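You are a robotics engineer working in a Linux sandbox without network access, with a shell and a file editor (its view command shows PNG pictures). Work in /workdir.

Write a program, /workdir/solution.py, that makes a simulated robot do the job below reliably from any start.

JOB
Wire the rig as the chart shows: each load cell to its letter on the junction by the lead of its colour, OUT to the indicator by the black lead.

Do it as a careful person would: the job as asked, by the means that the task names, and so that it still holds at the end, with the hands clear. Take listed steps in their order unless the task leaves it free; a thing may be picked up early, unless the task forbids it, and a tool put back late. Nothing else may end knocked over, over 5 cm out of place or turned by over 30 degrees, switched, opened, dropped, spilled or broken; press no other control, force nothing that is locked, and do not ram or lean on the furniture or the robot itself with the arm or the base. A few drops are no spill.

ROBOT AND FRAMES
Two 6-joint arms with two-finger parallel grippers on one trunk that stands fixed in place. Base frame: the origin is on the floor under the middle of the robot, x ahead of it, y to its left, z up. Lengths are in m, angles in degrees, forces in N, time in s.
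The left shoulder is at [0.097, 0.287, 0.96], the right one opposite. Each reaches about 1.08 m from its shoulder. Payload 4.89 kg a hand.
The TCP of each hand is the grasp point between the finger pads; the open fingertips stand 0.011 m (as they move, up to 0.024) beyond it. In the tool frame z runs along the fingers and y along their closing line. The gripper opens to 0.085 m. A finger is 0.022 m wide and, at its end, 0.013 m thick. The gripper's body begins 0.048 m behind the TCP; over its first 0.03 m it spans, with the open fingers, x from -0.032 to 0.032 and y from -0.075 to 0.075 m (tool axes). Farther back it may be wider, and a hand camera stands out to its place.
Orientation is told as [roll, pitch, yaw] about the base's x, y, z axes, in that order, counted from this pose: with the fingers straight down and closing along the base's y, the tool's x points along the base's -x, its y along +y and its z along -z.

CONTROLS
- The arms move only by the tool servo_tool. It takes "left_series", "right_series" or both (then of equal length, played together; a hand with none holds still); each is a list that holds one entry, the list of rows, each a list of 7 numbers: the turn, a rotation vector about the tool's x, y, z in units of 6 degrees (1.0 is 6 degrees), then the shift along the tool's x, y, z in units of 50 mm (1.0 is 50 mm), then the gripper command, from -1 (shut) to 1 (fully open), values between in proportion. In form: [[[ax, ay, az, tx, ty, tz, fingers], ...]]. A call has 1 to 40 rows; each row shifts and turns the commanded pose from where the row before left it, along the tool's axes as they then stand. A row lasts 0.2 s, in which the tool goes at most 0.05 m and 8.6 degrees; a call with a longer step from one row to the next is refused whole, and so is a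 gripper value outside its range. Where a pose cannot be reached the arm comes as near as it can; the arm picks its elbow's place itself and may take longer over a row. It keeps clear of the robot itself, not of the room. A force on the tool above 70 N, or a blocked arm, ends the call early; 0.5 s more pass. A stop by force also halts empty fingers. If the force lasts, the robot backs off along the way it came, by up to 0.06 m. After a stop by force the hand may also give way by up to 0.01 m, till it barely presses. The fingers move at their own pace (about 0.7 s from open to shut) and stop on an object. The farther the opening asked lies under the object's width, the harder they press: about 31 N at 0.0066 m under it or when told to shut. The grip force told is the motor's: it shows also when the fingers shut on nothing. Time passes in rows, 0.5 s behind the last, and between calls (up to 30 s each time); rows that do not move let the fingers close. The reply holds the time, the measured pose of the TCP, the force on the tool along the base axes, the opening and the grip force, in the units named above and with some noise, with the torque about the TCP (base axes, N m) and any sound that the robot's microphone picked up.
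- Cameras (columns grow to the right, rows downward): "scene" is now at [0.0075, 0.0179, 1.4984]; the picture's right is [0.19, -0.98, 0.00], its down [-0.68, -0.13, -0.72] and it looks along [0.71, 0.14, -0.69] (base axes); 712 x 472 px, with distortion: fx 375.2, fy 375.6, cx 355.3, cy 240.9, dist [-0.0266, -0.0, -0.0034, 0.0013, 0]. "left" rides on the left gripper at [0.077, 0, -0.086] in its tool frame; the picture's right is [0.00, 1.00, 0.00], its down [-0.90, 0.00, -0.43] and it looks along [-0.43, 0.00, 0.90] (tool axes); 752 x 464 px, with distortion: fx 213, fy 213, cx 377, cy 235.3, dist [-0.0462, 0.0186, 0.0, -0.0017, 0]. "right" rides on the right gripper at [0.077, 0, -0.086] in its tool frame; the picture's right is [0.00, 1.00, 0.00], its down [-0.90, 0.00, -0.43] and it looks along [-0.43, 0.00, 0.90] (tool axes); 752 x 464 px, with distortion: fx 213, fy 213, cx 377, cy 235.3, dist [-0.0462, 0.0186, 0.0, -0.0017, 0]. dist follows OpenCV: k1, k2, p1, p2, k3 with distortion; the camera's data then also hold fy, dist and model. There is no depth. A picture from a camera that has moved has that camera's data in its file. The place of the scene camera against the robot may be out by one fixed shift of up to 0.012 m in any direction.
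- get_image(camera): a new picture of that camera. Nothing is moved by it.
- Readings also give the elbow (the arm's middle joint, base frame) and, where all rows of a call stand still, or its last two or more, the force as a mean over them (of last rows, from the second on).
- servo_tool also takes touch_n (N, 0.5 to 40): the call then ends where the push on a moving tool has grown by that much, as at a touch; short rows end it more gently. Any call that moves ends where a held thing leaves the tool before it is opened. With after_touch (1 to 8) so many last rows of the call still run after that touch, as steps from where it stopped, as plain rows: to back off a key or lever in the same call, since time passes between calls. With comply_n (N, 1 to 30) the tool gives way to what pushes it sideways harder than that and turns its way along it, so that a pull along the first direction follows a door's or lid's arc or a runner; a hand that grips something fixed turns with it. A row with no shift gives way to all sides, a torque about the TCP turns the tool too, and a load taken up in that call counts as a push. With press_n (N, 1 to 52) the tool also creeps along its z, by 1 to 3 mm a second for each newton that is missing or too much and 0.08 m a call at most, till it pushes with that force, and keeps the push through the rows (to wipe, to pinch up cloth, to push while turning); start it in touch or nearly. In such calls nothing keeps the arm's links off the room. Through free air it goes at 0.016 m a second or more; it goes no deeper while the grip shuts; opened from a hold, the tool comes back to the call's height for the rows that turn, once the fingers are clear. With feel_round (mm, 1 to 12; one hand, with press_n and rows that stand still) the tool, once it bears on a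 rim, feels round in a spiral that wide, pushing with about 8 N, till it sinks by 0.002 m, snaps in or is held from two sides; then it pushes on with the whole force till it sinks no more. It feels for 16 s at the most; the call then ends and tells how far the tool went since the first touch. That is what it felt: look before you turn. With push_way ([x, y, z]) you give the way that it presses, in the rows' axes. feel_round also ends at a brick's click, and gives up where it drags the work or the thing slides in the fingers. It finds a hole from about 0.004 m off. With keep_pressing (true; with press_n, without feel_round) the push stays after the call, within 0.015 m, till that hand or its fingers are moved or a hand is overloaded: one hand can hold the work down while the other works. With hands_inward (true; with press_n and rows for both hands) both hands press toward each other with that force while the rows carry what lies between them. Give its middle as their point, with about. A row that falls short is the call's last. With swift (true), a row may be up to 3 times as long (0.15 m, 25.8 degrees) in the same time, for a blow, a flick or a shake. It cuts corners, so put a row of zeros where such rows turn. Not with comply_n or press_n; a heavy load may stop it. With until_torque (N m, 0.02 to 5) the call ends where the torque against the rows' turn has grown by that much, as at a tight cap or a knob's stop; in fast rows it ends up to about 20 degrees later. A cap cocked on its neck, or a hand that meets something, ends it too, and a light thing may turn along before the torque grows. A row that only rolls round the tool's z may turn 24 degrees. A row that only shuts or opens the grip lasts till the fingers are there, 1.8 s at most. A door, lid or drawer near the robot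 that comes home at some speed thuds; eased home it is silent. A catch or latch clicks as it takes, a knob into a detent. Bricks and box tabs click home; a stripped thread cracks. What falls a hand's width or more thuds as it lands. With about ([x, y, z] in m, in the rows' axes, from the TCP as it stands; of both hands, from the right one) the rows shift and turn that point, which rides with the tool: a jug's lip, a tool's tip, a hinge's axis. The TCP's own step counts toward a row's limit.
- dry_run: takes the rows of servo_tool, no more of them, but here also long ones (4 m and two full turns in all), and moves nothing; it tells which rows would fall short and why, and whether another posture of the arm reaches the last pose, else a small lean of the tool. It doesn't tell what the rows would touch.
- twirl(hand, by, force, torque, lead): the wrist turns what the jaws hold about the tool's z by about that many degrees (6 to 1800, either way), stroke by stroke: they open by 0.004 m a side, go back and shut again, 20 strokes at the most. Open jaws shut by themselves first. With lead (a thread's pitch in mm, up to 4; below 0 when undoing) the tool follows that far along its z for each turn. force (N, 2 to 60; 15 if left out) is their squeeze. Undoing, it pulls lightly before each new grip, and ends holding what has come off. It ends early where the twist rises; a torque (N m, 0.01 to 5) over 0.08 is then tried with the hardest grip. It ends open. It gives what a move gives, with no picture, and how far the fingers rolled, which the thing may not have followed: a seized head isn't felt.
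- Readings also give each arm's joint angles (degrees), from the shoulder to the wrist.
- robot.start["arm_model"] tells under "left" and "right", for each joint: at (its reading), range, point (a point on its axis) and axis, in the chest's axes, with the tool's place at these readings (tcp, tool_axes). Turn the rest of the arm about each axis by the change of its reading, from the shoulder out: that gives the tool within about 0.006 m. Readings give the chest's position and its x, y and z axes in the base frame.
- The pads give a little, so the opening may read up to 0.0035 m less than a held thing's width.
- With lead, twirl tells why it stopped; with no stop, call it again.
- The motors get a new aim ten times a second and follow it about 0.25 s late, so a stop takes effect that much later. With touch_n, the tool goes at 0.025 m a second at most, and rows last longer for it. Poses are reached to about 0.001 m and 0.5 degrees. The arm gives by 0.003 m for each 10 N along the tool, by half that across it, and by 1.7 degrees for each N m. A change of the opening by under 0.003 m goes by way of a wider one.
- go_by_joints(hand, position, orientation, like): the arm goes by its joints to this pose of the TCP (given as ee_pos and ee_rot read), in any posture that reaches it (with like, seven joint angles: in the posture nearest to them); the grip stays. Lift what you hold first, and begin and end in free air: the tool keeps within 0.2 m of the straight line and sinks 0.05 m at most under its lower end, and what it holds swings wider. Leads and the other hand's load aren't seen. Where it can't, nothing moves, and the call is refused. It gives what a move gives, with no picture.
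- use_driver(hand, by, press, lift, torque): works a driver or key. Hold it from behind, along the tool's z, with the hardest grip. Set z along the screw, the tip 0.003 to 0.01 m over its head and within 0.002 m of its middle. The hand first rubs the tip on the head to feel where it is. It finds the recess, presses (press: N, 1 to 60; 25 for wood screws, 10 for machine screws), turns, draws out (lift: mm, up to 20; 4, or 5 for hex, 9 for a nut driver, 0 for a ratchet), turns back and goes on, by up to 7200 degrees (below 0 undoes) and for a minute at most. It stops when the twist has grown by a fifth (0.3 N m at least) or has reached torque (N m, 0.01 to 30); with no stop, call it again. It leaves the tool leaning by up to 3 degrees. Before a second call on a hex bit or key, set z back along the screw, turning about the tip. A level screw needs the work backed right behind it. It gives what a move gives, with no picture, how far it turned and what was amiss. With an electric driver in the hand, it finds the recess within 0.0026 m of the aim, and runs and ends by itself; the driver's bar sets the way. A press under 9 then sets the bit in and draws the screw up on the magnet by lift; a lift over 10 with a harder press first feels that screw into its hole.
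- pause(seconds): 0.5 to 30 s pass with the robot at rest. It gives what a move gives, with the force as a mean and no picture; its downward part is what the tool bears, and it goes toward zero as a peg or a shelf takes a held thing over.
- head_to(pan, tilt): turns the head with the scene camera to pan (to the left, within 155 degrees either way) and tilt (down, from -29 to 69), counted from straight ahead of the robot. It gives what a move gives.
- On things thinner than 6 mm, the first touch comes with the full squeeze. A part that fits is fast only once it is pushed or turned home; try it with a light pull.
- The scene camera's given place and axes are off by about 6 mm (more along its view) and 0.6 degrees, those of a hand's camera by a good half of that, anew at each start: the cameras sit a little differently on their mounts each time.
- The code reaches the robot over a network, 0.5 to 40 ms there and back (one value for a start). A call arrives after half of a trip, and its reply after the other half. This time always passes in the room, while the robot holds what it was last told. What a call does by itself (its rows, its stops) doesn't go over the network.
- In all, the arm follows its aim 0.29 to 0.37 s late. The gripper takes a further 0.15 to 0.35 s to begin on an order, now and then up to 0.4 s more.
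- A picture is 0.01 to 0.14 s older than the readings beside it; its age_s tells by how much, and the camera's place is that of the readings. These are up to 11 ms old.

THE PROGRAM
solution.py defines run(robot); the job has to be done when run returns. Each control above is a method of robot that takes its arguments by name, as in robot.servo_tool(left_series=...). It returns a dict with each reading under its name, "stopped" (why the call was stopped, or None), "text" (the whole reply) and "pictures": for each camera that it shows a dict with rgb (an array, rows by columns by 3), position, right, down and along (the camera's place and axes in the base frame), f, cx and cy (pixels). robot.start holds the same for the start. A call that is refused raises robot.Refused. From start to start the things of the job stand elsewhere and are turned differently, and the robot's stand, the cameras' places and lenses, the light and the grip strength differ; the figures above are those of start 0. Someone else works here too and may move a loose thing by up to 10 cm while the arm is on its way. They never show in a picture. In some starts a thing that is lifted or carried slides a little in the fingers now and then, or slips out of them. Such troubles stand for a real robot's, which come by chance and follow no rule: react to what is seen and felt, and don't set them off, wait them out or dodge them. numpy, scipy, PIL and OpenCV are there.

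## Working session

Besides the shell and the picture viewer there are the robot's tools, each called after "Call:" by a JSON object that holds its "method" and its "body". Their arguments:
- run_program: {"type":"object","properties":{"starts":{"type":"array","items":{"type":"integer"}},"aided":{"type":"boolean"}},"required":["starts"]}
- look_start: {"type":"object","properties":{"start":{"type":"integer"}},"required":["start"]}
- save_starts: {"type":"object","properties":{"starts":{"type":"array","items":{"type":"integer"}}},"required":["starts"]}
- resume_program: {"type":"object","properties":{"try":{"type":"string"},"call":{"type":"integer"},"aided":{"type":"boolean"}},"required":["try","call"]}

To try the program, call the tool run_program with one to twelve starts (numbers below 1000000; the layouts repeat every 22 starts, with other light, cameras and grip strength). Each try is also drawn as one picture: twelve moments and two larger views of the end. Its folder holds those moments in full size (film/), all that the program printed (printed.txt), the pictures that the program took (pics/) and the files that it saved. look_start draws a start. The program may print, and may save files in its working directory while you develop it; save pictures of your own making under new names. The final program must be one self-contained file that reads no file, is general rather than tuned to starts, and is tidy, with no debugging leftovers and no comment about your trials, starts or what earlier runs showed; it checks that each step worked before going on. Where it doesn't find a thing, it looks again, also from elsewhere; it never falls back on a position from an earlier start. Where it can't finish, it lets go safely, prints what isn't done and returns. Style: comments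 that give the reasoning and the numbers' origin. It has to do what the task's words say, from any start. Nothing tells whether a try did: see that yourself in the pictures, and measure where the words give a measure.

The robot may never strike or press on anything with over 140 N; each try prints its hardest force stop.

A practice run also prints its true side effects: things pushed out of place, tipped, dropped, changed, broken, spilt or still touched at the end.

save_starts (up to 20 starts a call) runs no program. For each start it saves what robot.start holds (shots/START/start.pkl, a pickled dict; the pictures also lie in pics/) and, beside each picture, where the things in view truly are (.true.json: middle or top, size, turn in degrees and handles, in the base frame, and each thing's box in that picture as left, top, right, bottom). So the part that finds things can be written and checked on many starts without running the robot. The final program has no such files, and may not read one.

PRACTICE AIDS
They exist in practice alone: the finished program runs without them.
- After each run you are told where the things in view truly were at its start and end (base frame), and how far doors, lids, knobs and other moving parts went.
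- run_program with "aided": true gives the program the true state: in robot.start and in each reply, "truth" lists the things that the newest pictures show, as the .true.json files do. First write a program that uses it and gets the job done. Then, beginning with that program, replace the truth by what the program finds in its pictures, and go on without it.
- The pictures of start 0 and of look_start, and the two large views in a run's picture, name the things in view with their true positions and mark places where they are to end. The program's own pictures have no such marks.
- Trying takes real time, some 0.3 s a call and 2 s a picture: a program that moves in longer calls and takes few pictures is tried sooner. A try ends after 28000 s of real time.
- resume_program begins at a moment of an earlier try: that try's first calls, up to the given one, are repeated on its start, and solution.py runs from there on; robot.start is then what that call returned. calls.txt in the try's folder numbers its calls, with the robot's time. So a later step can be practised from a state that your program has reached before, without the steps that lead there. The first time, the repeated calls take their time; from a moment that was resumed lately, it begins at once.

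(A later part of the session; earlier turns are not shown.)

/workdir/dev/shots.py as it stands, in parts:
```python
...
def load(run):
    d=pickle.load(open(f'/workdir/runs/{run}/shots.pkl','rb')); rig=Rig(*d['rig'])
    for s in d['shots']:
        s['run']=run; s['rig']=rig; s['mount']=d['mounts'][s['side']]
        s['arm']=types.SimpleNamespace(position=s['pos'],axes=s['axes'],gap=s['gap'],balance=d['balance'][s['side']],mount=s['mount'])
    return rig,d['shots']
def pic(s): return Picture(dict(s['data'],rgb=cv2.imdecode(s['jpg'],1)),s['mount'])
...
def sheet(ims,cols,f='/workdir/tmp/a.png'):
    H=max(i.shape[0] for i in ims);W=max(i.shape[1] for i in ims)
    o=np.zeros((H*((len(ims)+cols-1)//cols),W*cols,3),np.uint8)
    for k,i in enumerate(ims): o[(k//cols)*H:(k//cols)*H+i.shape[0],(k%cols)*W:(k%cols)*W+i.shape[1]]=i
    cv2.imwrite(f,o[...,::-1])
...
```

```bash
cd /workdir && cat src/4_grasp.py
```

```text
# -------------------------------------------------------------------- grasping
PLUG_GAP = 2 * PLUG_RADIUS
PICK_GAP = 0.027               # 5.5 mm to spare on each side of a plug, and little room for stray cables
PINCH_GAP = 0.056              # spans a plug from the pin's tip to the boot's end
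# The gripper's outside: height above the fingertips, half depth, half width with shut
# fingers, and what share of the opening adds to that width.
HAND_SHAPE = np.array([(0.0, 0.011, 0.009, 0.5), (0.018, 0.011, 0.013, 0.5), (0.037, 0.014, 0.019, 0.5),
                       (0.051, 0.0195, 0.032, 0.5), (0.072, 0.032, 0.048, 0.3), (0.096, 0.0375, 0.063, 0.1),
                       (0.15, 0.045, 0.05, 0.0)])
CAMERA_BOX = np.array(list(itertools.product((0.055, 0.099), (-0.022, 0, 0.022), (-0.108, -0.064))))
# The rig as boxes (least x, y, z, greatest x, y, z): fronts of cells and junction,
# the cells' taller backs, and the indicator with its buttons.
RIG_BOXES = [(0.0, -0.27, -1, 0.1, 0.205, 0.074), (0.03, -0.035, -1, 0.1, 0.205, 0.086),
             (0.0, -0.455, -1, 0.15, -0.303, 0.115), (-0.004, -0.455, -1, 0.1, -0.36, 0.06)]


def hand_points(gap):
    """Points all over the gripper and its camera, in the tool frame."""
    heights = np.arange(0, 0.15, 0.006)
    depth, width, share = (np.interp(heights, HAND_SHAPE[:, 0], column) for column in HAND_SHAPE.T[1:])
    rings = [np.stack([i * depth, j * (width + share * gap), fingertip(gap) - heights], 1)
             for i in (-1, 0, 1) for j in (-1, -0.5, 0.5, 1)]
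    return np.vstack(rings + [CAMERA_BOX])


def clearance(rig, filled, pose, gap):
    """How far the hand at this pose is from the rig and from the plugs in the `filled` sockets."""
    boxes = np.array(RIG_BOXES + [(-0.04, y - PLUG_RADIUS, SOCKET_Z - PLUG_RADIUS, 0, y + PLUG_RADIUS,
                                   SOCKET_Z + PLUG_RADIUS) for y in SOCKET_Y[list(filled)]])
    points = rig.to_rig(pose[0] + hand_points(gap) @ pose[1].T)[:, None]
    return np.linalg.norm(np.maximum(np.maximum(boxes[:, :3] - points, points - boxes[:, 3:]), 0), axis=2).min()


def backed(pose, distance):
    """The pose so far back along the fingers."""
    return pose[0] - distance * pose[1][:, 2], pose[1]


@dataclass
class Grip:
    """How a plug sits in the fingers: its middle in the tool frame, and their lean toward its pin."""
    middle: np.ndarray
    lean: float

    def pose(self, rig, point, heading=0.0, rise=0.0, roll=0.0):
        """The tool pose that has the plug's middle at this point of the rig frame."""
        axes = tool_axes(rig.yaw + heading, self.lean, roll, rise)
        return rig.to_base(point) - axes @ self.middle, axes


@dataclass
class Grasp:
    plug: Plug
    arm: Arm
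    grip: Grip
    pose: tuple
    landing: np.ndarray        # where, from the pose, the fingers come down before they slide in
    cost: float


def clutter(plug, along):
    """The share of the fingers' way that other things lie in; a cable across it makes about 0.15."""
    if plug.view is None:
        return 0.0
    side = np.arange(0.0115, PICK_GAP / 2 + 0.012, 0.001)
    points = lattice(np.outer(np.concatenate([-side, side]), direction(plug.pose[3] + 90)),
                     [plug.point(along + s) for s in np.arange(-0.013, 0.0135, 0.001)])
    return plug.view.at(points, plug.view.things).mean()


def grasps(rig, filled, arm, plug):
    """The ways for this arm to take this plug by its sides, the best first.

    Where something lies across it, the fingers come down ahead of it or astride
    its cable and slide along it, which shoves the other thing out of their way.
    """
    crowding = {s / 1000: clutter(plug, s / 1000) for s in range(-60, 61, 4)}
    along = min((-0.008, -0.004, 0.0), key=lambda s: crowding[s] + 2 * abs(s + 0.004))
    slides = sorted((20 * crowding[s] + (s != along) * (0.6 + 8 * abs(s - along)), s - along) for s in crowding)
    tips = np.array([(x, y, fingertip(PLUG_GAP)) for x in (-0.011, 0.011) for y in (-0.02, 0.02)])
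    found = []
    for lean, roll in itertools.product((0, 10, 20), (0, -5, 5, -10, 10)):
        axes = tool_axes(plug.pose[3], lean, roll, plug.pose[4])
        # The fingers go as far down round the plug as the bench lets their lowest corner.
        depth = max((plug.point(along)[2] + (tips @ axes[2]).min() - 0.0004) / axes[2, 2], 0.014)
        overlap = fingertip(PLUG_GAP) - depth
        grip = Grip(depth * UP - along * direction(180, lean), lean)
        pose = grip.pose(rig, plug.centre, *plug.pose[3:], roll)
        if overlap < 0.002 or not (arm.reaches(*pose) and arm.reaches(*backed(pose, 0.08))):
            continue
        room = min(clearance(rig, filled, backed(pose, d), PICK_GAP) for d in (0, 0.02))
        for cost, slide in slides if room > 0.003 else ():
            landing = slide * rig.axes @ direction(plug.pose[3])
            if not slide or all(arm.reaches(*p) and clearance(rig, filled, p, PICK_GAP) > 0.003
                                for p in (backed((pose[0] + landing, pose[1]), d) for d in (0, 0.03))):
                cost += 0.5 * ramp(-overlap, -0.006, -0.002) + 0.5 * ramp(-room, -0.01, -0.003)
                found.append(Grasp(plug, arm, grip, pose, landing, cost + 0.01 * abs(lean - 10) + 0.01 * abs(roll)))
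                break
    return sorted(found, key=lambda grasp: grasp.cost)


def entry_roll(rig, filled, arm, grip, socket):
    """The roll with which the arm can push a plug so gripped into this socket, or None."""
    for roll in (0, -10, 10, -20, 20):
        pose = grip.pose(rig, [-RING_FRONT, SOCKET_Y[socket], SOCKET_Z], roll=roll)
        if (arm.reaches(*pose) and arm.reaches(*backed(pose, 0.07))
                and clearance(rig, filled, pose, PICK_GAP) > 0.003):
            return roll
    return None


def pinches(rig, filled, arm, plug):
    """Poses from which a wide-open hand that faces the rig can pinch a plug, however that lies.

    Such a hold is only good for moving the plug.  Fingers that close along it
    must stay above its pin and boot (11 mm high), and meet its ends' upper rims.
    """
    for heading, lean, back in itertools.product((0, -25, 25, -50, 50), (20, 30), (0.0, 0.006)):
        lengthwise = abs(np.sin(np.radians(plug.pose[3] - heading))) > 0.75
        tip = plug.centre - back * direction(heading) + UP * (0.003 if lengthwise else -0.003)
        pose = backed(rig.pose(tip, heading, lean), fingertip(0.029 if lengthwise else PLUG_GAP))
        if (arm.reaches(*pose) and arm.reaches(*backed(pose, 0.08)) and min(
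                clearance(rig, filled, backed(pose, d), gap) for d in (0, 0.025) for gap in (PINCH_GAP, 0.03)) > 0.002):
            yield pose
```

```bash
cd /workdir && cat src/5_job.py
```

```text
# --------------------------------------------------------------------- the job
# Hand poses (point, heading, lean, roll) from which each camera sees several sockets.
SOCKET_VIEWS = {
    "left": [([-0.11, -0.03, 0.14], 0, 45, 0), ([-0.09, 0.03, 0.13], -35, 35, 0), ([-0.10, 0.04, 0.12], 0, 8, 0),
             ([-0.09, -0.10, 0.13], 35, 35, 0), ([-0.09, -0.15, 0.13], 0, 35, -30), ([-0.09, -0.25, 0.12], 0, 35, 30)],
    "right": [([-0.10, -0.28, 0.13], 0, 45, 0), ([-0.09, -0.30, 0.13], 35, 35, 0),
              ([-0.10, -0.22, 0.13], 10, 35, -30), ([-0.11, -0.32, 0.14], 15, 15, 0)]}
MOST_STEPS = 45                # eight steps do the job if nothing goes wrong
TRAVEL_Z = 0.12                # TCP height at which the hand's wide parts pass over the whole rig


class Job:
    def __init__(self, robot):
        self.robot = robot
        readings = dict(robot.start)
        self.arms = self.left, self.right = [Arm(robot, side, readings) for side in ("left", "right")]
        self.rig = None
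        self.wanted = {}       # socket: colour of the lead that belongs in it
        self.filled = set()
        self.active = None     # the arm that is not parked
        self.views, self.plugs = [], []
        self.tried = []        # (kind of step, place of its plug), to try something else after a failure

    # ---- getting about
    def park(self, arm):
        """Out to its own side, where it hides nothing from the head and leaves the other arm room."""
        position = arm.base + [0.45, 0.22 * np.sign(arm.base[1]), 0.1]
        arm.move((arm.position + UP * max(position[2] - 0.1 - arm.position[2], 0), arm.axes), (position, tool_axes(0)))
        self.active = None

    def travel(self, arm, pose, *further, **options):
        """Up to the travel height, over, and down to the pose; the other arm is parked first."""
        if self.active not in (None, arm):
            self.park(self.active)
        self.active = arm
        level = self.rig.origin[2] + TRAVEL_Z
        over = [(position + UP * (level - position[2]), axes)
                for position, axes in ((arm.position, arm.axes), pose) if position[2] < level - 0.005]
        return arm.move(*over, pose, *further, **options)

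    def carry(self, arm, *poses, **options):
        if arm.move(*poses, **options) or arm.read("finger_gap") < 0.011:
            raise Setback("the plug slipped out or was held back")

    def let_go(self, arm):
        """Opens just enough to free a plug and draws back, so as not to sweep its neighbours."""
        if arm.gap == 0:
            arm.set_gap(min(max(arm.read("finger_gap") + 0.011, PICK_GAP), FULL_GAP))
        if self.rig.to_rig(arm.position)[2] < 0.08:
            arm.move(backed((arm.position, arm.axes), 0.06), step=0.03)

    # ---- finding the rig
    def find_rig(self):
        for arm in self.arms:
            self.park(arm)
        for head in (None, (15, 45), (35, 45), (-10, 45), (15, 35)):
            if head:
                self.left.note(self.robot.head_to(pan=head[0], tilt=head[1]))
            self.rig = spot_rig(Picture(self.robot.get_image(camera="scene")["pictures"]["scene"]))
            if self.rig and self.measure_rig():
                return
        raise Trouble("the rig was not found")

    def measure_rig(self):
        views = []
        for arm in self.arms:
            for point, *angles in SOCKET_VIEWS[arm.side]:
                self.travel(arm, self.rig.pose(point, *angles), gap=FULL_GAP)
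                views.append((arm, arm.look()))
                if len(views) == 1:
                    self.rig = match_row(views[0][1], self.rig)
                    if not self.rig:
                        self.park(arm)
                        return False
        self.rig, good_views, miss = calibrate(views, self.rig)
        if good_views < 2 or miss > 0.4:
            self.park(self.active)
            return False
        pictures = {arm: Picture(picture.data, arm.mount) for arm, picture in views[::-1]}
        for arm in self.arms:
            arm.balance = colour_balance(pictures[arm], self.rig)
        self.read_tags(pictures[self.left])
        return True

    def read_tags(self, picture):
        """The cells stand in the order of the junction's letters; each one's tag gives its lead's colour."""
        patch = lattice(np.outer(np.arange(-0.012, 0.013, 0.002), [0, 1, 0]), np.outer(np.arange(-0.006, 0.007, 0.002), UP))
        tags = [np.clip(tints(picture.sample(self.rig.to_base(patch + [0, y, TAG_Z])) * self.left.balance), 0, 1).mean((0, 1))
                for y in SOCKET_Y[:3]]
        colours = max(itertools.permutations(range(3)), key=lambda order: sum(tag[c] for tag, c in zip(tags, order)))
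        self.wanted = dict(enumerate(2 * colours + (BLACK, BLACK)))

    # ---- finding plugs
    def free(self, colour):
        return [socket for socket, wanted in self.wanted.items() if wanted == colour and socket not in self.filled]

    def overview(self, arm, x, y, roll=0.0):
        """A map of the bench from the rig to its front edge, 0.28 m each way from `y`."""
        self.travel(arm, self.rig.pose([x, y, 0.22], 0, 0, roll), gap=FULL_GAP)
        return TopView(arm.look(), self.rig, arm, [-0.14, y], np.array([0.18, 0.28]), 0.001)

    def seat(self, socket, views):
        """How far (m) the right plug stands out of this socket, or None if it isn't there."""
        shifts = [ring_shift(view.picture, view.balance, self.wanted[socket],
                             self.rig.to_base([-RING_FRONT, SOCKET_Y[socket], SOCKET_Z]), self.rig.axes[:, 0], 0.003)
                  for view in views if abs(view.camera[1] - SOCKET_Y[socket]) < 0.25]
        return min((-shift for shift in shifts if shift is not None and shift > -0.011), default=None)

    def survey(self, wide=False):
        """Looks over the bench: which plugs are home, and where the others lie."""
        stops = [(self.left, -0.085, 0.2), (self.left, -0.085, 0.0), (self.left, -0.085, -0.22, 15)]
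        if wide:
            stops = [(self.left, -0.1, 0.42), (self.left, -0.15, 0.1), (self.left, -0.15, -0.1), *stops,
                     (self.right, -0.1, -0.42)]
        elif self.rig.to_rig(self.left.position)[1] < 0:
            stops.reverse()
        self.views = [self.overview(*stop) for stop in stops]
        plugs = []
        for socket, colour in self.wanted.items():
            out = self.seat(socket, self.views)
            if socket in self.filled and (out is None or out > 0.003):
                # A cable may just hide it: look from one side before calling it out.
                out = self.seat(socket, [self.overview(self.left, -0.12, max(SOCKET_Y[socket] + 0.08, -0.2), 12)])
                if out is None or out > 0.003:
                    self.filled.remove(socket)
            if socket not in self.filled and out is not None:
                plugs.append(self.plug_at(socket, out))
        colours = [colour for colour in range(len(COLOURS)) if self.free(colour)]
        # Plugs in their sockets stand 3 cm higher than lying ones, and so seem to lie inside the rig.
        plugs += [plug for view in self.views for plug in find_plugs(view, colours)
                  if plug.score > 0.28 and plug.centre[0] < -0.005 and view.covers(plug.centre)]
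        self.plugs = [[plug for plug in distinct(plugs) if plug.colour == colour][:len(self.free(colour))]
                      for colour in range(len(COLOURS))]

    def plug_at(self, socket, out=0.0):
        return Plug(self.wanted[socket], np.array([-RING_FRONT - out, SOCKET_Y[socket], SOCKET_Z, 0, 0]), 1.0)

    def close_look(self, grasp):
        """Looks at the plug from just above it, since it may have been moved; returns it as it lies now."""
        arm, plug = grasp.arm, grasp.plug
        position, axes = grasp.pose
        # Shifted toward the pin, so that the fingers hide none of the plug.
        poses = [(position + 0.085 * UP + s * self.rig.axes @ direction(plug.pose[3]), axes) for s in (0.025, 0.01, 0)]
        pose = next((p for p in poses if arm.reaches(*p) and clearance(self.rig, self.filled, p, PICK_GAP) > 0.008),
                    backed(grasp.pose, 0.08))
        self.travel(arm, pose, gap=PICK_GAP)
        if plug.view is None:
            return plug
        view = TopView(arm.look(), self.rig, arm, plug.centre, np.array([0.085, 0.085]), 0.0005)
        for seen in find_plugs(view, [plug.colour]):
            if seen.score > 0.28 and np.linalg.norm(seen.centre - plug.centre) < 0.012:
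                return seen
        raise Setback("the plug is no longer there")

    # ---- choosing
    def way(self, plug, socket, arms):
        """The best grasp by which one of the arms can bring this plug home to this socket, or None."""
        others = {k for k in self.filled if np.linalg.norm(self.plug_at(k).centre - plug.centre) > 0.01}
        for arm in arms:
            for grasp in grasps(self.rig, others, arm, plug):
                if entry_roll(self.rig, others, arm, grasp.grip, socket) is not None:
                    return grasp
        return None

    def clear_spots(self, near, distance, anchor):
        """Places for a plug, with their cost: bare, about so far from `near`, and in reach of its other end."""
        spots = []
        for x, y in itertools.product(np.arange(-0.19, -0.08, 0.02), np.arange(-0.42, 0.43, 0.02)):
            spot = np.array([x, y, PLUG_RADIUS])
            # The shortest lead is 0.39 m long; 0.3 m leaves it room to bend.
            if anchor is None or np.linalg.norm(spot - self.plug_at(anchor).centre) < 0.3:
                view = min(self.views, key=lambda view: abs(view.camera[1] - y))
                disc = spot + np.arange(0.002, 0.04, 0.002)[:, None, None] * direction(np.arange(0, 360, 10.0))
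                spots.append((8 * view.at(disc, view.things).mean()
                              + 6 * abs(np.linalg.norm((spot - near)[:2]) - distance), spot))
        return sorted(spots, key=lambda item: item[0])

    def anchor(self, colour):
        return next((socket for socket in self.filled if self.wanted[socket] == colour), None)

    def steps(self, colour):
        """What can be done for this lead: (cost, kind, plug, arguments)."""
        plugs, free, anchor = self.plugs[colour], self.free(colour), self.anchor(colour)
        for plug in plugs:
            for socket in free:
                grasp = self.way(plug, socket, self.arms)
                if grasp:
                    # Of two plugs side by side, the left one goes to the left socket: else the lead
                    # is wound into a loop, which can spring open and fling the loose plug about.
                    crossed = any(((other.centre - plug.centre) @ direction(plug.pose[3] + 90) > 0) == (socket == free[0])
                                  for other in plugs if other is not plug)
                    yield grasp.cost + 0.8 * crossed + 0.3 * (grasp.arm is self.right), self.connect, plug, (grasp, socket)
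            for arm in self.arms if plug.view else ():
                poses = list(pinches(self.rig, self.filled, arm, plug))
                if poses:
                    pose = poses[3 * self.tries(self.fetch, plug) % len(poses)]
                    yield 3, self.fetch, plug, (arm, pose, plug)
                    break
        for plug, socket in ([(self.plug_at(anchor), anchor)] if anchor is not None else
                             itertools.product(plugs, free[:1])):
            grasp = self.way(plug, socket, self.arms)
            if grasp:
                yield 5 + grasp.cost, self.lay_anew, plug, (grasp, socket)

    def tries(self, kind, plug):
        return sum(kind == other and np.linalg.norm(plug.centre - place) < 0.02 for other, place in self.tried)

    def choose(self):
        """The next step: the cells' leads before the black one, as the job lists them."""
        for colours in (range(BLACK), [BLACK]):
            options = []
            for colour in filter(self.free, colours):
                # A lead once begun is finished first.  Else the one nearest to the rig
                # begins, since those that are plugged in arch over that part of the bench.
                urge = 4 if self.anchor(colour) is not None else 5 * max((p.centre[0] for p in self.plugs[colour]), default=0)
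                options += [(cost - urge + 1.6 * self.tries(kind, plug), kind, plug, arguments)
                            for cost, kind, plug, arguments in self.steps(colour) if self.tries(kind, plug) < 5]
            if options:
                return min(options, key=lambda option: option[0])[1:]
        return None

    # ---- handling plugs
    def come_down(self, arm, pose):
        """The last 2 cm go gently, in case a finger lands on something."""
        arm.move(backed(pose, 0.05), backed(pose, 0.02), step=0.03)
        arm.move(pose, step=0.004, touch_n=8)
        return np.linalg.norm(pose[0] - arm.position)

    def pick(self, grasp, socket):
        """Takes the plug up and returns its Grip."""
        arm = grasp.arm
        grasp = self.way(self.close_look(grasp), socket, [arm])
        if not grasp:
            raise Setback("the plug can't be taken as it lies")
        position, axes = grasp.pose
        if grasp.landing.any():
            self.come_down(arm, (position + grasp.landing + 0.001 * UP, axes))
            arm.move((position + 0.001 * UP, axes), step=0.004, touch_n=12)
            arm.move(grasp.pose, touch_n=8)
        else:
            self.come_down(arm, grasp.pose)
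        if np.linalg.norm(position - arm.position) > 0.0035:
            raise Setback("something is in the fingers' way")
        arm.set_gap(0)
        if abs(arm.read("finger_gap") - PLUG_GAP) > 0.002:
            raise Setback("the fingers did not close on the plug alone")
        # Backward first, which draws the pin out of a socket or from under a cable.
        in_socket = grasp.plug.view is None
        back = position - 0.022 * self.rig.axes @ direction(grasp.plug.pose[3]) + 0.004 * UP * (not in_socket)
        if not in_socket and not (grasp.landing.any() and clearance(self.rig, self.filled, (back, axes), PLUG_GAP) > 0.003):
            back = position
        self.carry(arm, (back, axes), step=0.006)
        self.carry(arm, backed((back, axes), 0.04), step=0.015)
        return grasp.grip

    def plug_in(self, arm, grip, socket):
        """Brings the held plug to the socket and pushes it in till it snaps home."""
        roll = entry_roll(self.rig, self.filled, arm, grip, socket)
        colour = self.wanted[socket]

        def before(distance, higher=0.0):
            return grip.pose(self.rig, [-distance - PIN_TIP, SOCKET_Y[socket], SOCKET_Z + higher], roll=roll)
        level = self.rig.origin[2] + TRAVEL_Z
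        rise = [(arm.position + UP * (level - arm.position[2]), arm.axes)] if arm.position[2] < level else []
        self.carry(arm, *rise, before(0.05, 0.055), before(0.03), before(0.02), step=0.025)
        centre = arm.position + arm.axes @ grip.middle
        slid = ring_shift(arm.look(), arm.balance, colour, centre, self.rig.axes[:, 0], 0.014)
        self.slid = slid
        if slid is not None:
            for higher in (0.0, -0.0035, 0.0035) if slid > 0 else (0.0, 0.0035, -0.0035):
                self.carry(arm, before(0.004 + max(slid, 0), higher), step=0.006)
                arm.heard = ""
                # The pin goes in 10 mm with about 9 N; the arm gives by 3 mm meanwhile.
                arm.move(before(-0.016 + min(slid, 0), higher), step=0.002, touch_n=18)
                if "snap" in arm.heard:
                    self.filled.add(socket)
                    return
                self.carry(arm, before(0.008 + max(slid, 0), higher), step=0.006)
            self.carry(arm, before(0.03), step=0.015)
        self.lay_down(arm, grip, socket)
        raise Setback("the plug did not go in")

    def lay_down(self, arm, grip, socket):
        """Puts the held plug on a bare spot near its socket, to take it again from there."""
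        for _, spot in self.clear_spots(self.plug_at(socket).centre, 0.1, self.anchor(self.wanted[socket])):
            pose = grip.pose(self.rig, spot)
            if arm.reaches(*pose) and arm.reaches(*backed(pose, 0.1)):
                self.travel(arm, backed(pose, 0.06), step=0.025)
                self.come_down(arm, pose)
                return

    def connect(self, grasp, socket):
        self.plug_in(grasp.arm, self.pick(grasp, socket), socket)

    def fetch(self, arm, pose, plug):
        """Moves a plug that can't be taken as it lies to a bare spot where it can."""
        free, heading = self.free(plug.colour), plug.pose[3]
        for (_, spot), swing in itertools.product(self.clear_spots(plug.centre, 0.08, self.anchor(plug.colour))[:25],
                                                  (0, -40, -80)):
            swing *= np.sign(wrap(heading))
            spin = turn("z", swing)
            goal = self.rig.to_base(spot) + spin @ (pose[0] - self.rig.to_base(plug.centre)), spin @ pose[1]
            moved = Plug(plug.colour, np.array([*spot, heading + swing, 0]))
            if (abs(wrap(heading + swing)) < 125 and arm.reaches(*goal)
                    and clearance(self.rig, self.filled, goal, PINCH_GAP) > 0.005
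                    and all(self.way(moved, socket, self.arms) for socket in free)):
                break
        else:
            raise Setback("there is no room for the plug")
        self.travel(arm, backed(pose, 0.08), gap=PINCH_GAP)
        if self.come_down(arm, pose) > 0.008:
            raise Setback("something is in the fingers' way")
        arm.set_gap(0)
        # Straight out from the rig first, under the plugs and cables that stand out of it.
        out = arm.position + 0.004 * UP - max(plug.centre[0] + 0.07, 0) * self.rig.axes[:, 0]
        self.carry(arm, (out, pose[1]), (goal[0] + 0.008 * UP, goal[1]), step=0.01)
        arm.move(goal, step=0.004, touch_n=6)

    def lay_anew(self, grasp, socket):
        """Lifts the whole lead by one plug, lays the other on a bare spot, and plugs the first in."""
        arm, colour = grasp.arm, grasp.plug.colour
        self.filled.discard(socket)
        grip = self.pick(grasp, socket)
        plans = [(cost, spot, k) for k in self.free(colour) if entry_roll(self.rig, self.filled, arm, grip, k) is not None
                 for cost, spot in self.clear_spots(self.plug_at(k).centre, 0.24, k) if -0.16 < spot[0] < -0.12]
        if plans:
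            _, spot, socket = min(plans, key=lambda plan: plan[0])
            here = np.array([-0.14, self.rig.to_rig(arm.position)[1], 0])
            toward = np.array([-0.12, SOCKET_Y[socket], 0]) - spot
            # The longest lead hangs 0.5 m; the pin points up so that the cable hangs clear of the hand.
            path = [(here + 0.14 * UP, 0), (here + 0.54 * UP, 50), (spot + 0.53 * UP, 50), (spot + 0.43 * UP, 50),
                    (spot + 0.6 * toward + 0.33 * UP, 35), (spot + toward + 0.18 * UP, 0)]
            self.carry(arm, backed((arm.position, arm.axes), 0.05),
                       *[grip.pose(self.rig, point, 0, rise) for point, rise in path], step=0.015)
        self.plug_in(arm, grip, socket)

    def wire(self):
        self.find_rig()
        for _ in range(MOST_STEPS):
            self.survey()
            if len(self.filled) == len(self.wanted):
                return
            if any(len(plugs) < len(self.free(colour)) for colour, plugs in enumerate(self.plugs[:BLACK])) or not self.choose():
                self.survey(wide=True)
            step = self.choose()
            if not step:
                raise Trouble("no loose plug can be taken")
            kind, plug, arguments = step
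            self.tried.append((kind, plug.centre))
            try:
                kind(*arguments)
            except Setback as setback:
                print(f"{COLOURS[plug.colour]} lead: {setback}")
            self.let_go(self.active)
        raise Trouble("too many steps failed")
```

```bash
cd /workdir && cat dev/log.py dev/tail_x2.py dev/sum.sh dev/shots.py dev/build.sh; cat tmp/t12.py; ls runs | tail -20
```

```text
# ---- dev logging
import pickle, time, traceback
np.set_printoptions(precision=4, suppress=True, linewidth=200)
LOG = open('log.txt', 'w'); SHOTS = []; T0 = time.time()
class Spy:
    def __init__(self, robot): self._r = robot; self.start = robot.start; self.t = 0; self.n = 0; self.pics = 0; self.truth = None
    def __getattr__(self, name):
        def call(**kw):
            r = getattr(self._r, name)(**kw); self.n += 1
            self.t = r.get('t', self.t)
            if r.get('heard') or r.get('stopped'):
                side = 'left' if 'left_series' in kw else 'right'
                log('   !', name, r.get('heard'), str(r.get('stopped'))[11:90], r.get(side+'_wrist_force'))
            if name == 'get_image': self.pics += 1; self.truth = r.get('truth')
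            return r
        return call
SPY = None
def log(*a): print(f'{SPY.t:6.1f} c{SPY.n} p{SPY.pics}', *a, file=LOG, flush=True)
def brief(x):
    if isinstance(x, Plug): return f'{COLOURS[x.colour][0]}[{x.pose[0]*1e3:.0f},{x.pose[1]*1e3:.0f},{x.pose[2]*1e3:.0f} h{x.pose[3]:.0f} r{x.pose[4]:.0f} s{x.score:.2f}]'
    if isinstance(x, Grasp): return f'G({brief(x.plug)} {x.arm.side} {brief(x.grip)} c{x.cost:.2f} land{np.linalg.norm(x.landing)*1e3:.0f})'
    if isinstance(x, Grip): return f'grip({x.middle[0]*1e3:.1f},{x.middle[2]*1e3:.1f} l{x.lean:.0f})'
    if isinstance(x, Arm): return x.side
    if isinstance(x, (list, tuple)): return ' '.join(map(brief, x))
    if isinstance(x, float): return f'{x:.3f}'
    if isinstance(x, np.ndarray) and x.ndim > 1: return ''
    return str(x)[:40]
gapinfo = lambda j: f"gap {float(j.active.read('finger_gap'))*1e3:.1f} at {(j.rig.to_rig(j.active.position)*1e3).round()}"
def trace(cls, name, extra=None, before=False):
    f = getattr(cls, name)
    def g(self, *a, **k):
        if before: log('>>', name, brief(a))
        try: r = f(self, *a, **k)
        except Setback as e:
            if before: log('XX', name, e, gapinfo(self))
            raise
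        if not before: log(name, '->', brief(r) if r is not None else '', extra(self) if extra else '')
        return r
    setattr(cls, name, g)
_look = Arm.look
def look(self):
    p = _look(self)
    import sys
    SHOTS.append(dict(tag=sys._getframe(1).f_code.co_name, n=SPY.pics, t=SPY.t, side=self.side, data={k: v for k, v in p.data.items() if k != 'rgb'}, jpg=cv2.imencode('.png', p.rgb)[1], truth=SPY.truth, pos=self.position, axes=self.axes, gap=self.gap, read_gap=float(self.read('finger_gap')), grip=getattr(self, 'grip', None) and (self.grip.middle, self.grip.lean), filled=set(JOB.filled)))
    return p
Arm.look = look
JOB = None
def begin(robot):
    global SPY, JOB
    SPY = Spy(robot); JOB = Job(SPY); return JOB
def finish():
    j = JOB
    if j.rig: pickle.dump(dict(shots=SHOTS, rig=(j.rig.origin, j.rig.yaw), mounts={a.side: a.mount for a in j.arms}, balance={a.side: a.balance for a in j.arms}), open('shots.pkl', 'wb'))
    log('end', sorted(j.filled), f'real {time.time()-T0:.0f}s')
print = (lambda p: (lambda *a, **k: p(*a, **k) if k else None))(print)
trace(Job, 'survey', lambda j: brief(j.plugs) + ' F' + ''.join(map(str, sorted(j.filled)))); trace(Job, 'close_look'); trace(Job, 'pick', gapinfo)
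trace(Job, 'plug_in', lambda j: f'slid {j.slid} ' + gapinfo(j)); trace(Job, 'lay_down', lambda j: f'slid {j.slid}')
for n in ('connect', 'fetch', 'lay_anew'): trace(Job, n, before=True)
_pi = Job.plug_in
def plug_in(self, arm, grip, socket): arm.grip = grip; return _pi(self, arm, grip, socket)
Job.plug_in = plug_in
MOST_STEPS = 18
def run(robot):
    j = begin(robot)
    try:
        try: j.wire()
        except Trouble as e: log('TROUBLE', e)
        j.park(j.active)
    except Exception: log(traceback.format_exc())
    finish()
#!/bin/bash
# usage: sum.sh NNN : one line per start with the sequence of steps
cd /workdir
for d in $(ls -d runs/$1_start* | sort -V); do python3 - $d <<'P'
import sys,re
d=sys.argv[1]; out=''
for l in open(d+'/log.txt'):
    m=re.search(r'>> (\w+) .*?([ygrb])\[',l)
    if m:
        k=m[1][0].replace('c',''); out+=' '+(k.upper()+':' if k else '')+m[2]+(l.split()[-1] if k!='f' else '')+('R' if ' right ' in l else '')+('~' if re.search(r'land[1-9]',l) else '')
    if ' XX ' in l: out+='(X '+' '.join(l.split(' gap')[0].split()[-4:])+')'
    if ' pop' in l: out+='{pop}'
    if 'thud' in l: out+='{thud}'
    if 'TROUBLE' in l or 'Error' in l or 'Refused' in l: out+=' !!'+l.strip()[-50:]
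    if ' end ' in l: out+=' => '+('DONE' if '[0, 1, 2, 3, 4, 5, 6, 7]' in l else 'FAIL '+l[l.index('['):l.index(']')+1])+' t'+l.split()[0]+' '+l.split()[-1]
n=int(d.split('start')[1]); print(f'{n}/{n%22}:',out)
P
done
import sys,pickle,types; sys.path.insert(0,'/workdir')
import glob
exec(''.join(open(f).read() for f in sorted(glob.glob('/workdir/src/*.py'))))
np.set_printoptions(precision=4, suppress=True, linewidth=200)
def load(run):
    d=pickle.load(open(f'/workdir/runs/{run}/shots.pkl','rb')); rig=Rig(*d['rig'])
    for s in d['shots']:
        s['run']=run; s['rig']=rig; s['mount']=d['mounts'][s['side']]
        s['arm']=types.SimpleNamespace(position=s['pos'],axes=s['axes'],gap=s['gap'],balance=d['balance'][s['side']],mount=s['mount'])
    return rig,d['shots']
def pic(s): return Picture(dict(s['data'],rgb=cv2.imdecode(s['jpg'],1)),s['mount'])
def mosaic(rig,ss,cell=0.0015):
    pts=rig.to_base(lattice(np.outer(np.arange(0.035,-0.31,-cell),[1,0,0]),np.outer(np.arange(0.40,-0.50,-cell),[0,1,0])+0.006*UP))
    best=np.full(pts.shape[:2],9.); out=np.zeros(pts.shape,np.uint8)
    for s in ss:
        p=pic(s); im=p.sample(pts); dist=np.abs(pts[...,1]-p.position[1])+5*(im.sum(2)==0)
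        out[dist<best]=im[dist<best]; best=np.minimum(best,dist)
    cv2.putText(out,f"{ss[0]['run']} t{ss[0]['t']:.0f} p{ss[0]['n']}",(4,out.shape[0]-6),0,0.45,(255,255,0),1)
    return out
def sheet(ims,cols,f='/workdir/tmp/a.png'):
    H=max(i.shape[0] for i in ims);W=max(i.shape[1] for i in ims)
    o=np.zeros((H*((len(ims)+cols-1)//cols),W*cols,3),np.uint8)
    for k,i in enumerate(ims): o[(k//cols)*H:(k//cols)*H+i.shape[0],(k%cols)*W:(k%cols)*W+i.shape[1]]=i
    cv2.imwrite(f,o[...,::-1])
def surveys(shots):
    out=[]
    for a,b in zip([None]+shots,shots):
        if b['tag']=='overview':
            if a and a['tag']=='overview': out[-1].append(b)
            else: out.append([b])
    return out
if __name__=='__main__':
    ims=[]
    for a in sys.argv[1:]:
        run,_,sel=a.partition(':'); rig,shots=load(run); S=surveys(shots)
        ims+=[mosaic(rig,S[i]) for i in (map(int,sel.split(',')) if sel else range(len(S))) if i<len(S)]
    sheet(ims,3)
#!/bin/bash
cd /workdir; cat src/*.py "$@" > solution.py; python3 -c "import ast;ast.parse(open('solution.py').read())" && wc -l solution.py
import sys,time; sys.path.insert(0,'dev')
from shots import *
def fake(run,i):
    rig,shots=load(run); S=surveys(shots)[i]
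    st=pickle.load(open('shots/0/start.pkl','rb'))
    j=Job(types.SimpleNamespace(start=st)); j.rig=rig; j.wanted=dict(enumerate([0,1,2,0,1,2,3,3])); j.filled=set(S[0]['filled'])
    it=iter(S*3)
    def ov(arm,x,y,roll=0):
        s=next(it); p=pic(s); return TopView(p,rig,s['arm'],[-0.14,rig.to_rig(s['pos'])[1]],np.array([0.18,0.28]),0.001)
    j.overview=ov; return j
if __name__=='__main__':
  for run,i in [('011_start0',1),('011_start0',5),('011_start3',7),('011_start15',8),('011_start15',0)]:
    j=fake(run,i); t=time.time(); j.survey(); t1=time.time(); c=j.choose(); t2=time.time()
    print(run,i,j.filled,[[p.pose.round(3)[[0,1,3]].tolist() for p in P] for P in j.plugs],f'{t1-t:.1f} {t2-t1:.1f}')
    for col in range(4):
        if j.free(col): print('   ',col,[(round(c,2),k.__name__,p.centre[:2].round(2).tolist(),a[1] if k!=j.fetch else '', a[0].landing.round(3).tolist() if k!=j.fetch and a[0].landing.any() else '') for c,k,p,a in j.steps(col)])
010_start29
010_start30
010_start31
010_start32
011_start0
011_start15
011_start2
011_start3
012_start44
012_start45
012_start47
012_start48
012_start50
012_start51
012_start52
012_start53
012_start54
012_start55
012_start58
012_start63
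```

View /workdir/start0/pics/000_scene.png

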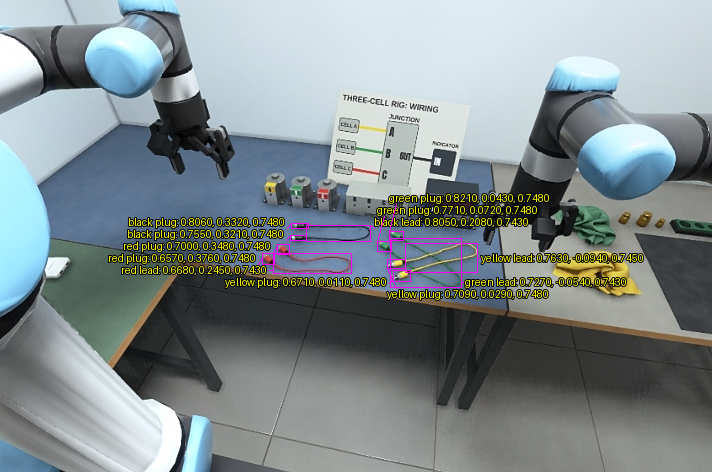

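```bash
cd /workdir && dev/sum.sh 012; python3 dev/shots.py 012_start44:0 012_start45:0 012_start47:0 012_start48:0 012_start50:0 012_start51:0 012_start52:0 012_start53:0 012_start54:0 012_start55:0 012_start58:0 012_start63:0 011_start2:0 011_start15:0
```

```text
44/0:  g1 g4 r5 r2 y0 y3 b6~(X is no longer there) b6~(X is no longer there) F:b{pop} g1(X in the fingers' way) g1 b6 L:b6{pop} b7 => DONE t621.6 970s
45/1:  g1 g4~ y0 y3 r5~ r2~ b6 L:b6{pop} b7 => DONE t416.0 726s
47/3:  g1 g4 r2 r5~ y0~ g4{pop} y3 b6 L:b6{pop} b7~(X on the plug alone) b7(X in the fingers' way) g1{pop} b7 => DONE t602.9 1026s
48/4:  g1 F:g g4 r2 r5 y3 L:y3{pop} y3 b6 b7~ => DONE t495.5 862s
50/6:  g1 F:g g4 r2 r5 y0(X did not go in) y0(X did not go in) y0 L:y0{pop} y0~(X is no longer there) F:y{pop} y0~(X taken as it lies) y0(X on the plug alone) y0~ g4{pop} r5 r2(X in the fingers' way) g4{pop} !!1064.5 c659 p157 TROUBLE too many steps failed => FAIL [0, 1, 3, 4, 5] t1068.9 1937s
51/7:  g1 F:g(X or was held back) F:g(X or was held back) r2 r5~ y0 y3 L:g1{pop} g1 b6 F:b{pop}(X or was held back) g1 b7(X on the plug alone) F:b g1{pop} b7~ => DONE t672.5 1083s
52/8:  g1 g4 r2 r5 y3 L:y3{pop} L:y3{pop} L:y3{pop} L:y3{pop} y0 b6 L:b6{pop} L:b6{pop} L:b6{pop} b7(X did not go in) b7 => DONE t903.2 1718s
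53/9:  g1 g4 r2 r5 y0 y3 b6 L:b6{pop} L:b6{pop} b7 => DONE t466.5 802s
54/10:  g1 g4 r2 r5 b6 F:b{pop} r2 F:y(X or was held back) b7 !!696.5 c454 p119 TROUBLE no loose plug can be taken => FAIL [1, 2, 4, 5, 6, 7] t703.4 1065s
55/11:  g1 g4(X taken as it lies) F:g g4(X on the plug alone) g4(X on the plug alone) g4(X on the plug alone) g4 y3 y0 r5 r2 !!460.9 c296 p70 TROUBLE no loose plug can be taken => FAIL [0, 1, 2, 3, 4, 5] t467.0 725s
58/14:  g1 g4 y0 y3 r2 r5~ !!322.6 c212 p51 TROUBLE no loose plug can be taken => FAIL [0, 1, 2, 3, 4, 5] t328.6 538s
63/19:  g1 F:g g4 y0 y3 r5 r2 b6 F:b g1{pop} b7 => DONE t477.6 791s
```

View /workdir/tmp/a.png

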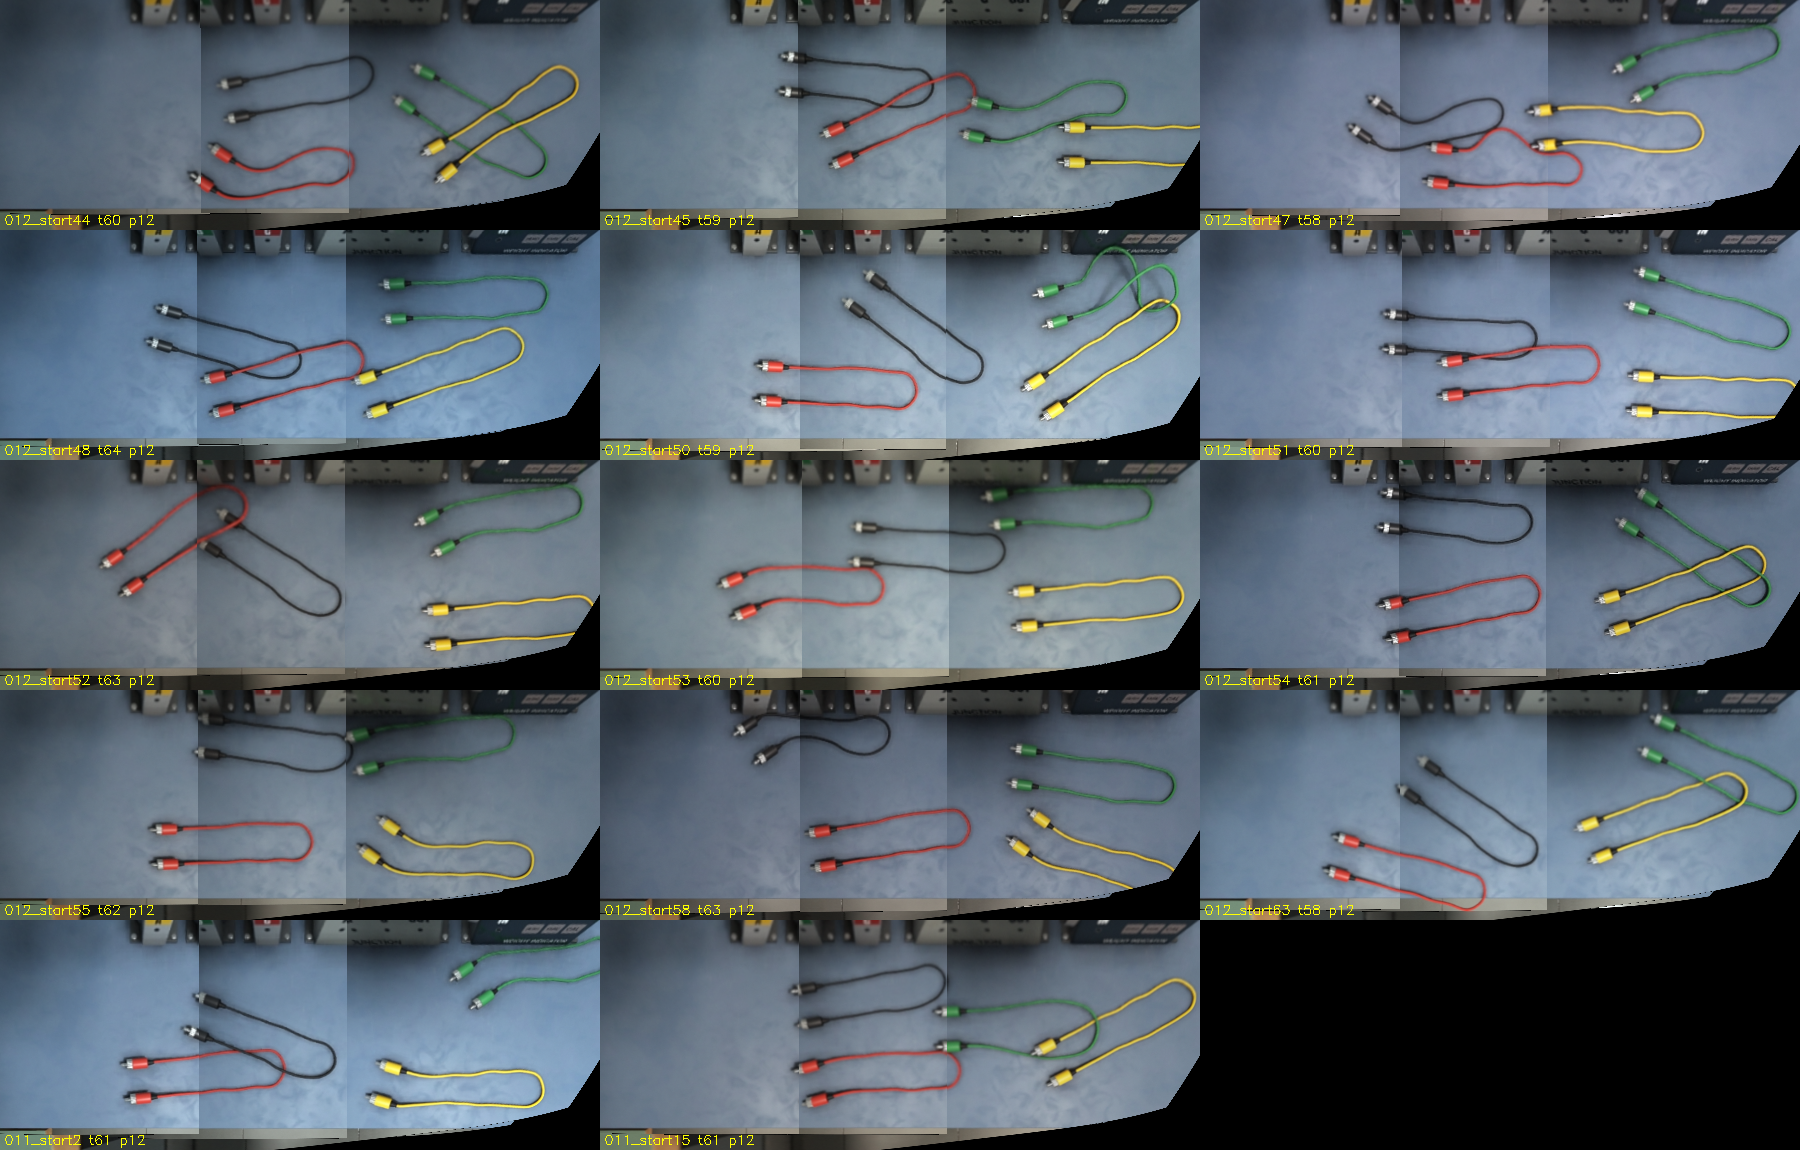

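```bash
cd /workdir && grep -n -B3 "plug alone" runs/012_start{55,47,50,51}/log.txt | cut -c1-230 | sed 's/runs.012_start//; s/.log.txt//' | grep -v survey
```

```text
55-14- 153.2 c97 p26 >> connect G(g[-95,-90,8 h322 r0 s0.67] left grip(-3.9,19.4 l10) c0.03 land0) 4
55-15- 163.1 c100 p27 close_look -> g[-95,-91,8 h324 r-0 s0.82] 
55:16: 172.0 c105 p27 XX connect the fingers did not close on the plug alone gap 7.8 at [-105.  -85.   27.]
55-18- 184.4 c116 p30 >> connect G(g[-75,-102,8 h322 r-0 s0.66] left grip(-3.9,19.4 l10) c0.03 land0) 4
55-19- 194.3 c119 p31 close_look -> g[-74,-102,8 h320 r0 s0.78] 
55:20: 203.5 c124 p31 XX connect the fingers did not close on the plug alone gap 7.8 at [-82. -94.  28.]
55-22- 216.9 c135 p34 >> connect G(g[-55,-107,8 h325 r0 s0.64] left grip(-3.9,19.4 l10) c0.03 land0) 4
55-23- 226.1 c138 p35 close_look -> g[-54,-108,8 h323 r-0 s0.79] 
55:24: 235.6 c143 p35 XX connect the fingers did not close on the plug alone gap 7.9 at [ -57. -105.   27.]
--
47-59- 443.2 c286 p65 >> connect G(b[-181,-48,8 h66 r0 s0.46] left grip(-3.8,21.7 l20) c1.43 land56) 7
47-60- 448.6 c289 p66 close_look -> b[-181,-48,8 h66 r0 s0.72] 
47:61: 458.4 c294 p66 XX connect the fingers did not close on the plug alone gap 7.0 at [-185.  -59.   26.]
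--
50-77- 780.5 c485 p118 >> connect G(y[-220,22,8 h23 r0 s0.38] left grip(-3.9,19.4 l10) c0.30 land0) 0
50-78- 789.7 c488 p119 close_look -> y[-225,20,8 h196 r0 s0.40] 
50:79: 802.0 c493 p119 XX connect the fingers did not close on the plug alone gap 7.8 at [-217.   20.   29.]
--
51-69- 501.3 c314 p68 >> connect G(b[-49,75,8 h59 r-0 s0.51] left grip(0.0,22.2 l20) c2.83 land0) 7
51-70- 507.9 c317 p69 close_look -> b[-48,76,8 h59 r0 s0.75] 
51:71: 516.1 c322 p69 XX connect the fingers did not close on the plug alone gap 6.8 at [-55.  68.  30.]
```

```bash
cd /workdir && cat > tmp/t15.py <<'E'
import sys; sys.path.insert(0,'dev')
from shots import *
ims=[]
for a in sys.argv[1:]:
    run,ns=a.split(':'); rig,shots=load(run)
    for n in ns.split(','):
        s=next(s for s in shots if s['n']==int(n)); im=pic(s).rgb[:,76:676].copy()
        cv2.putText(im,f"{run} p{n} {s['tag']}",(4,14),0,0.45,(255,255,0),1); ims.append(im)
sheet(ims,3)
E
python3 tmp/t15.py 012_start55:27,31,35 012_start47:66 012_start50:119 012_start51:69
```

```text
(no output)
```

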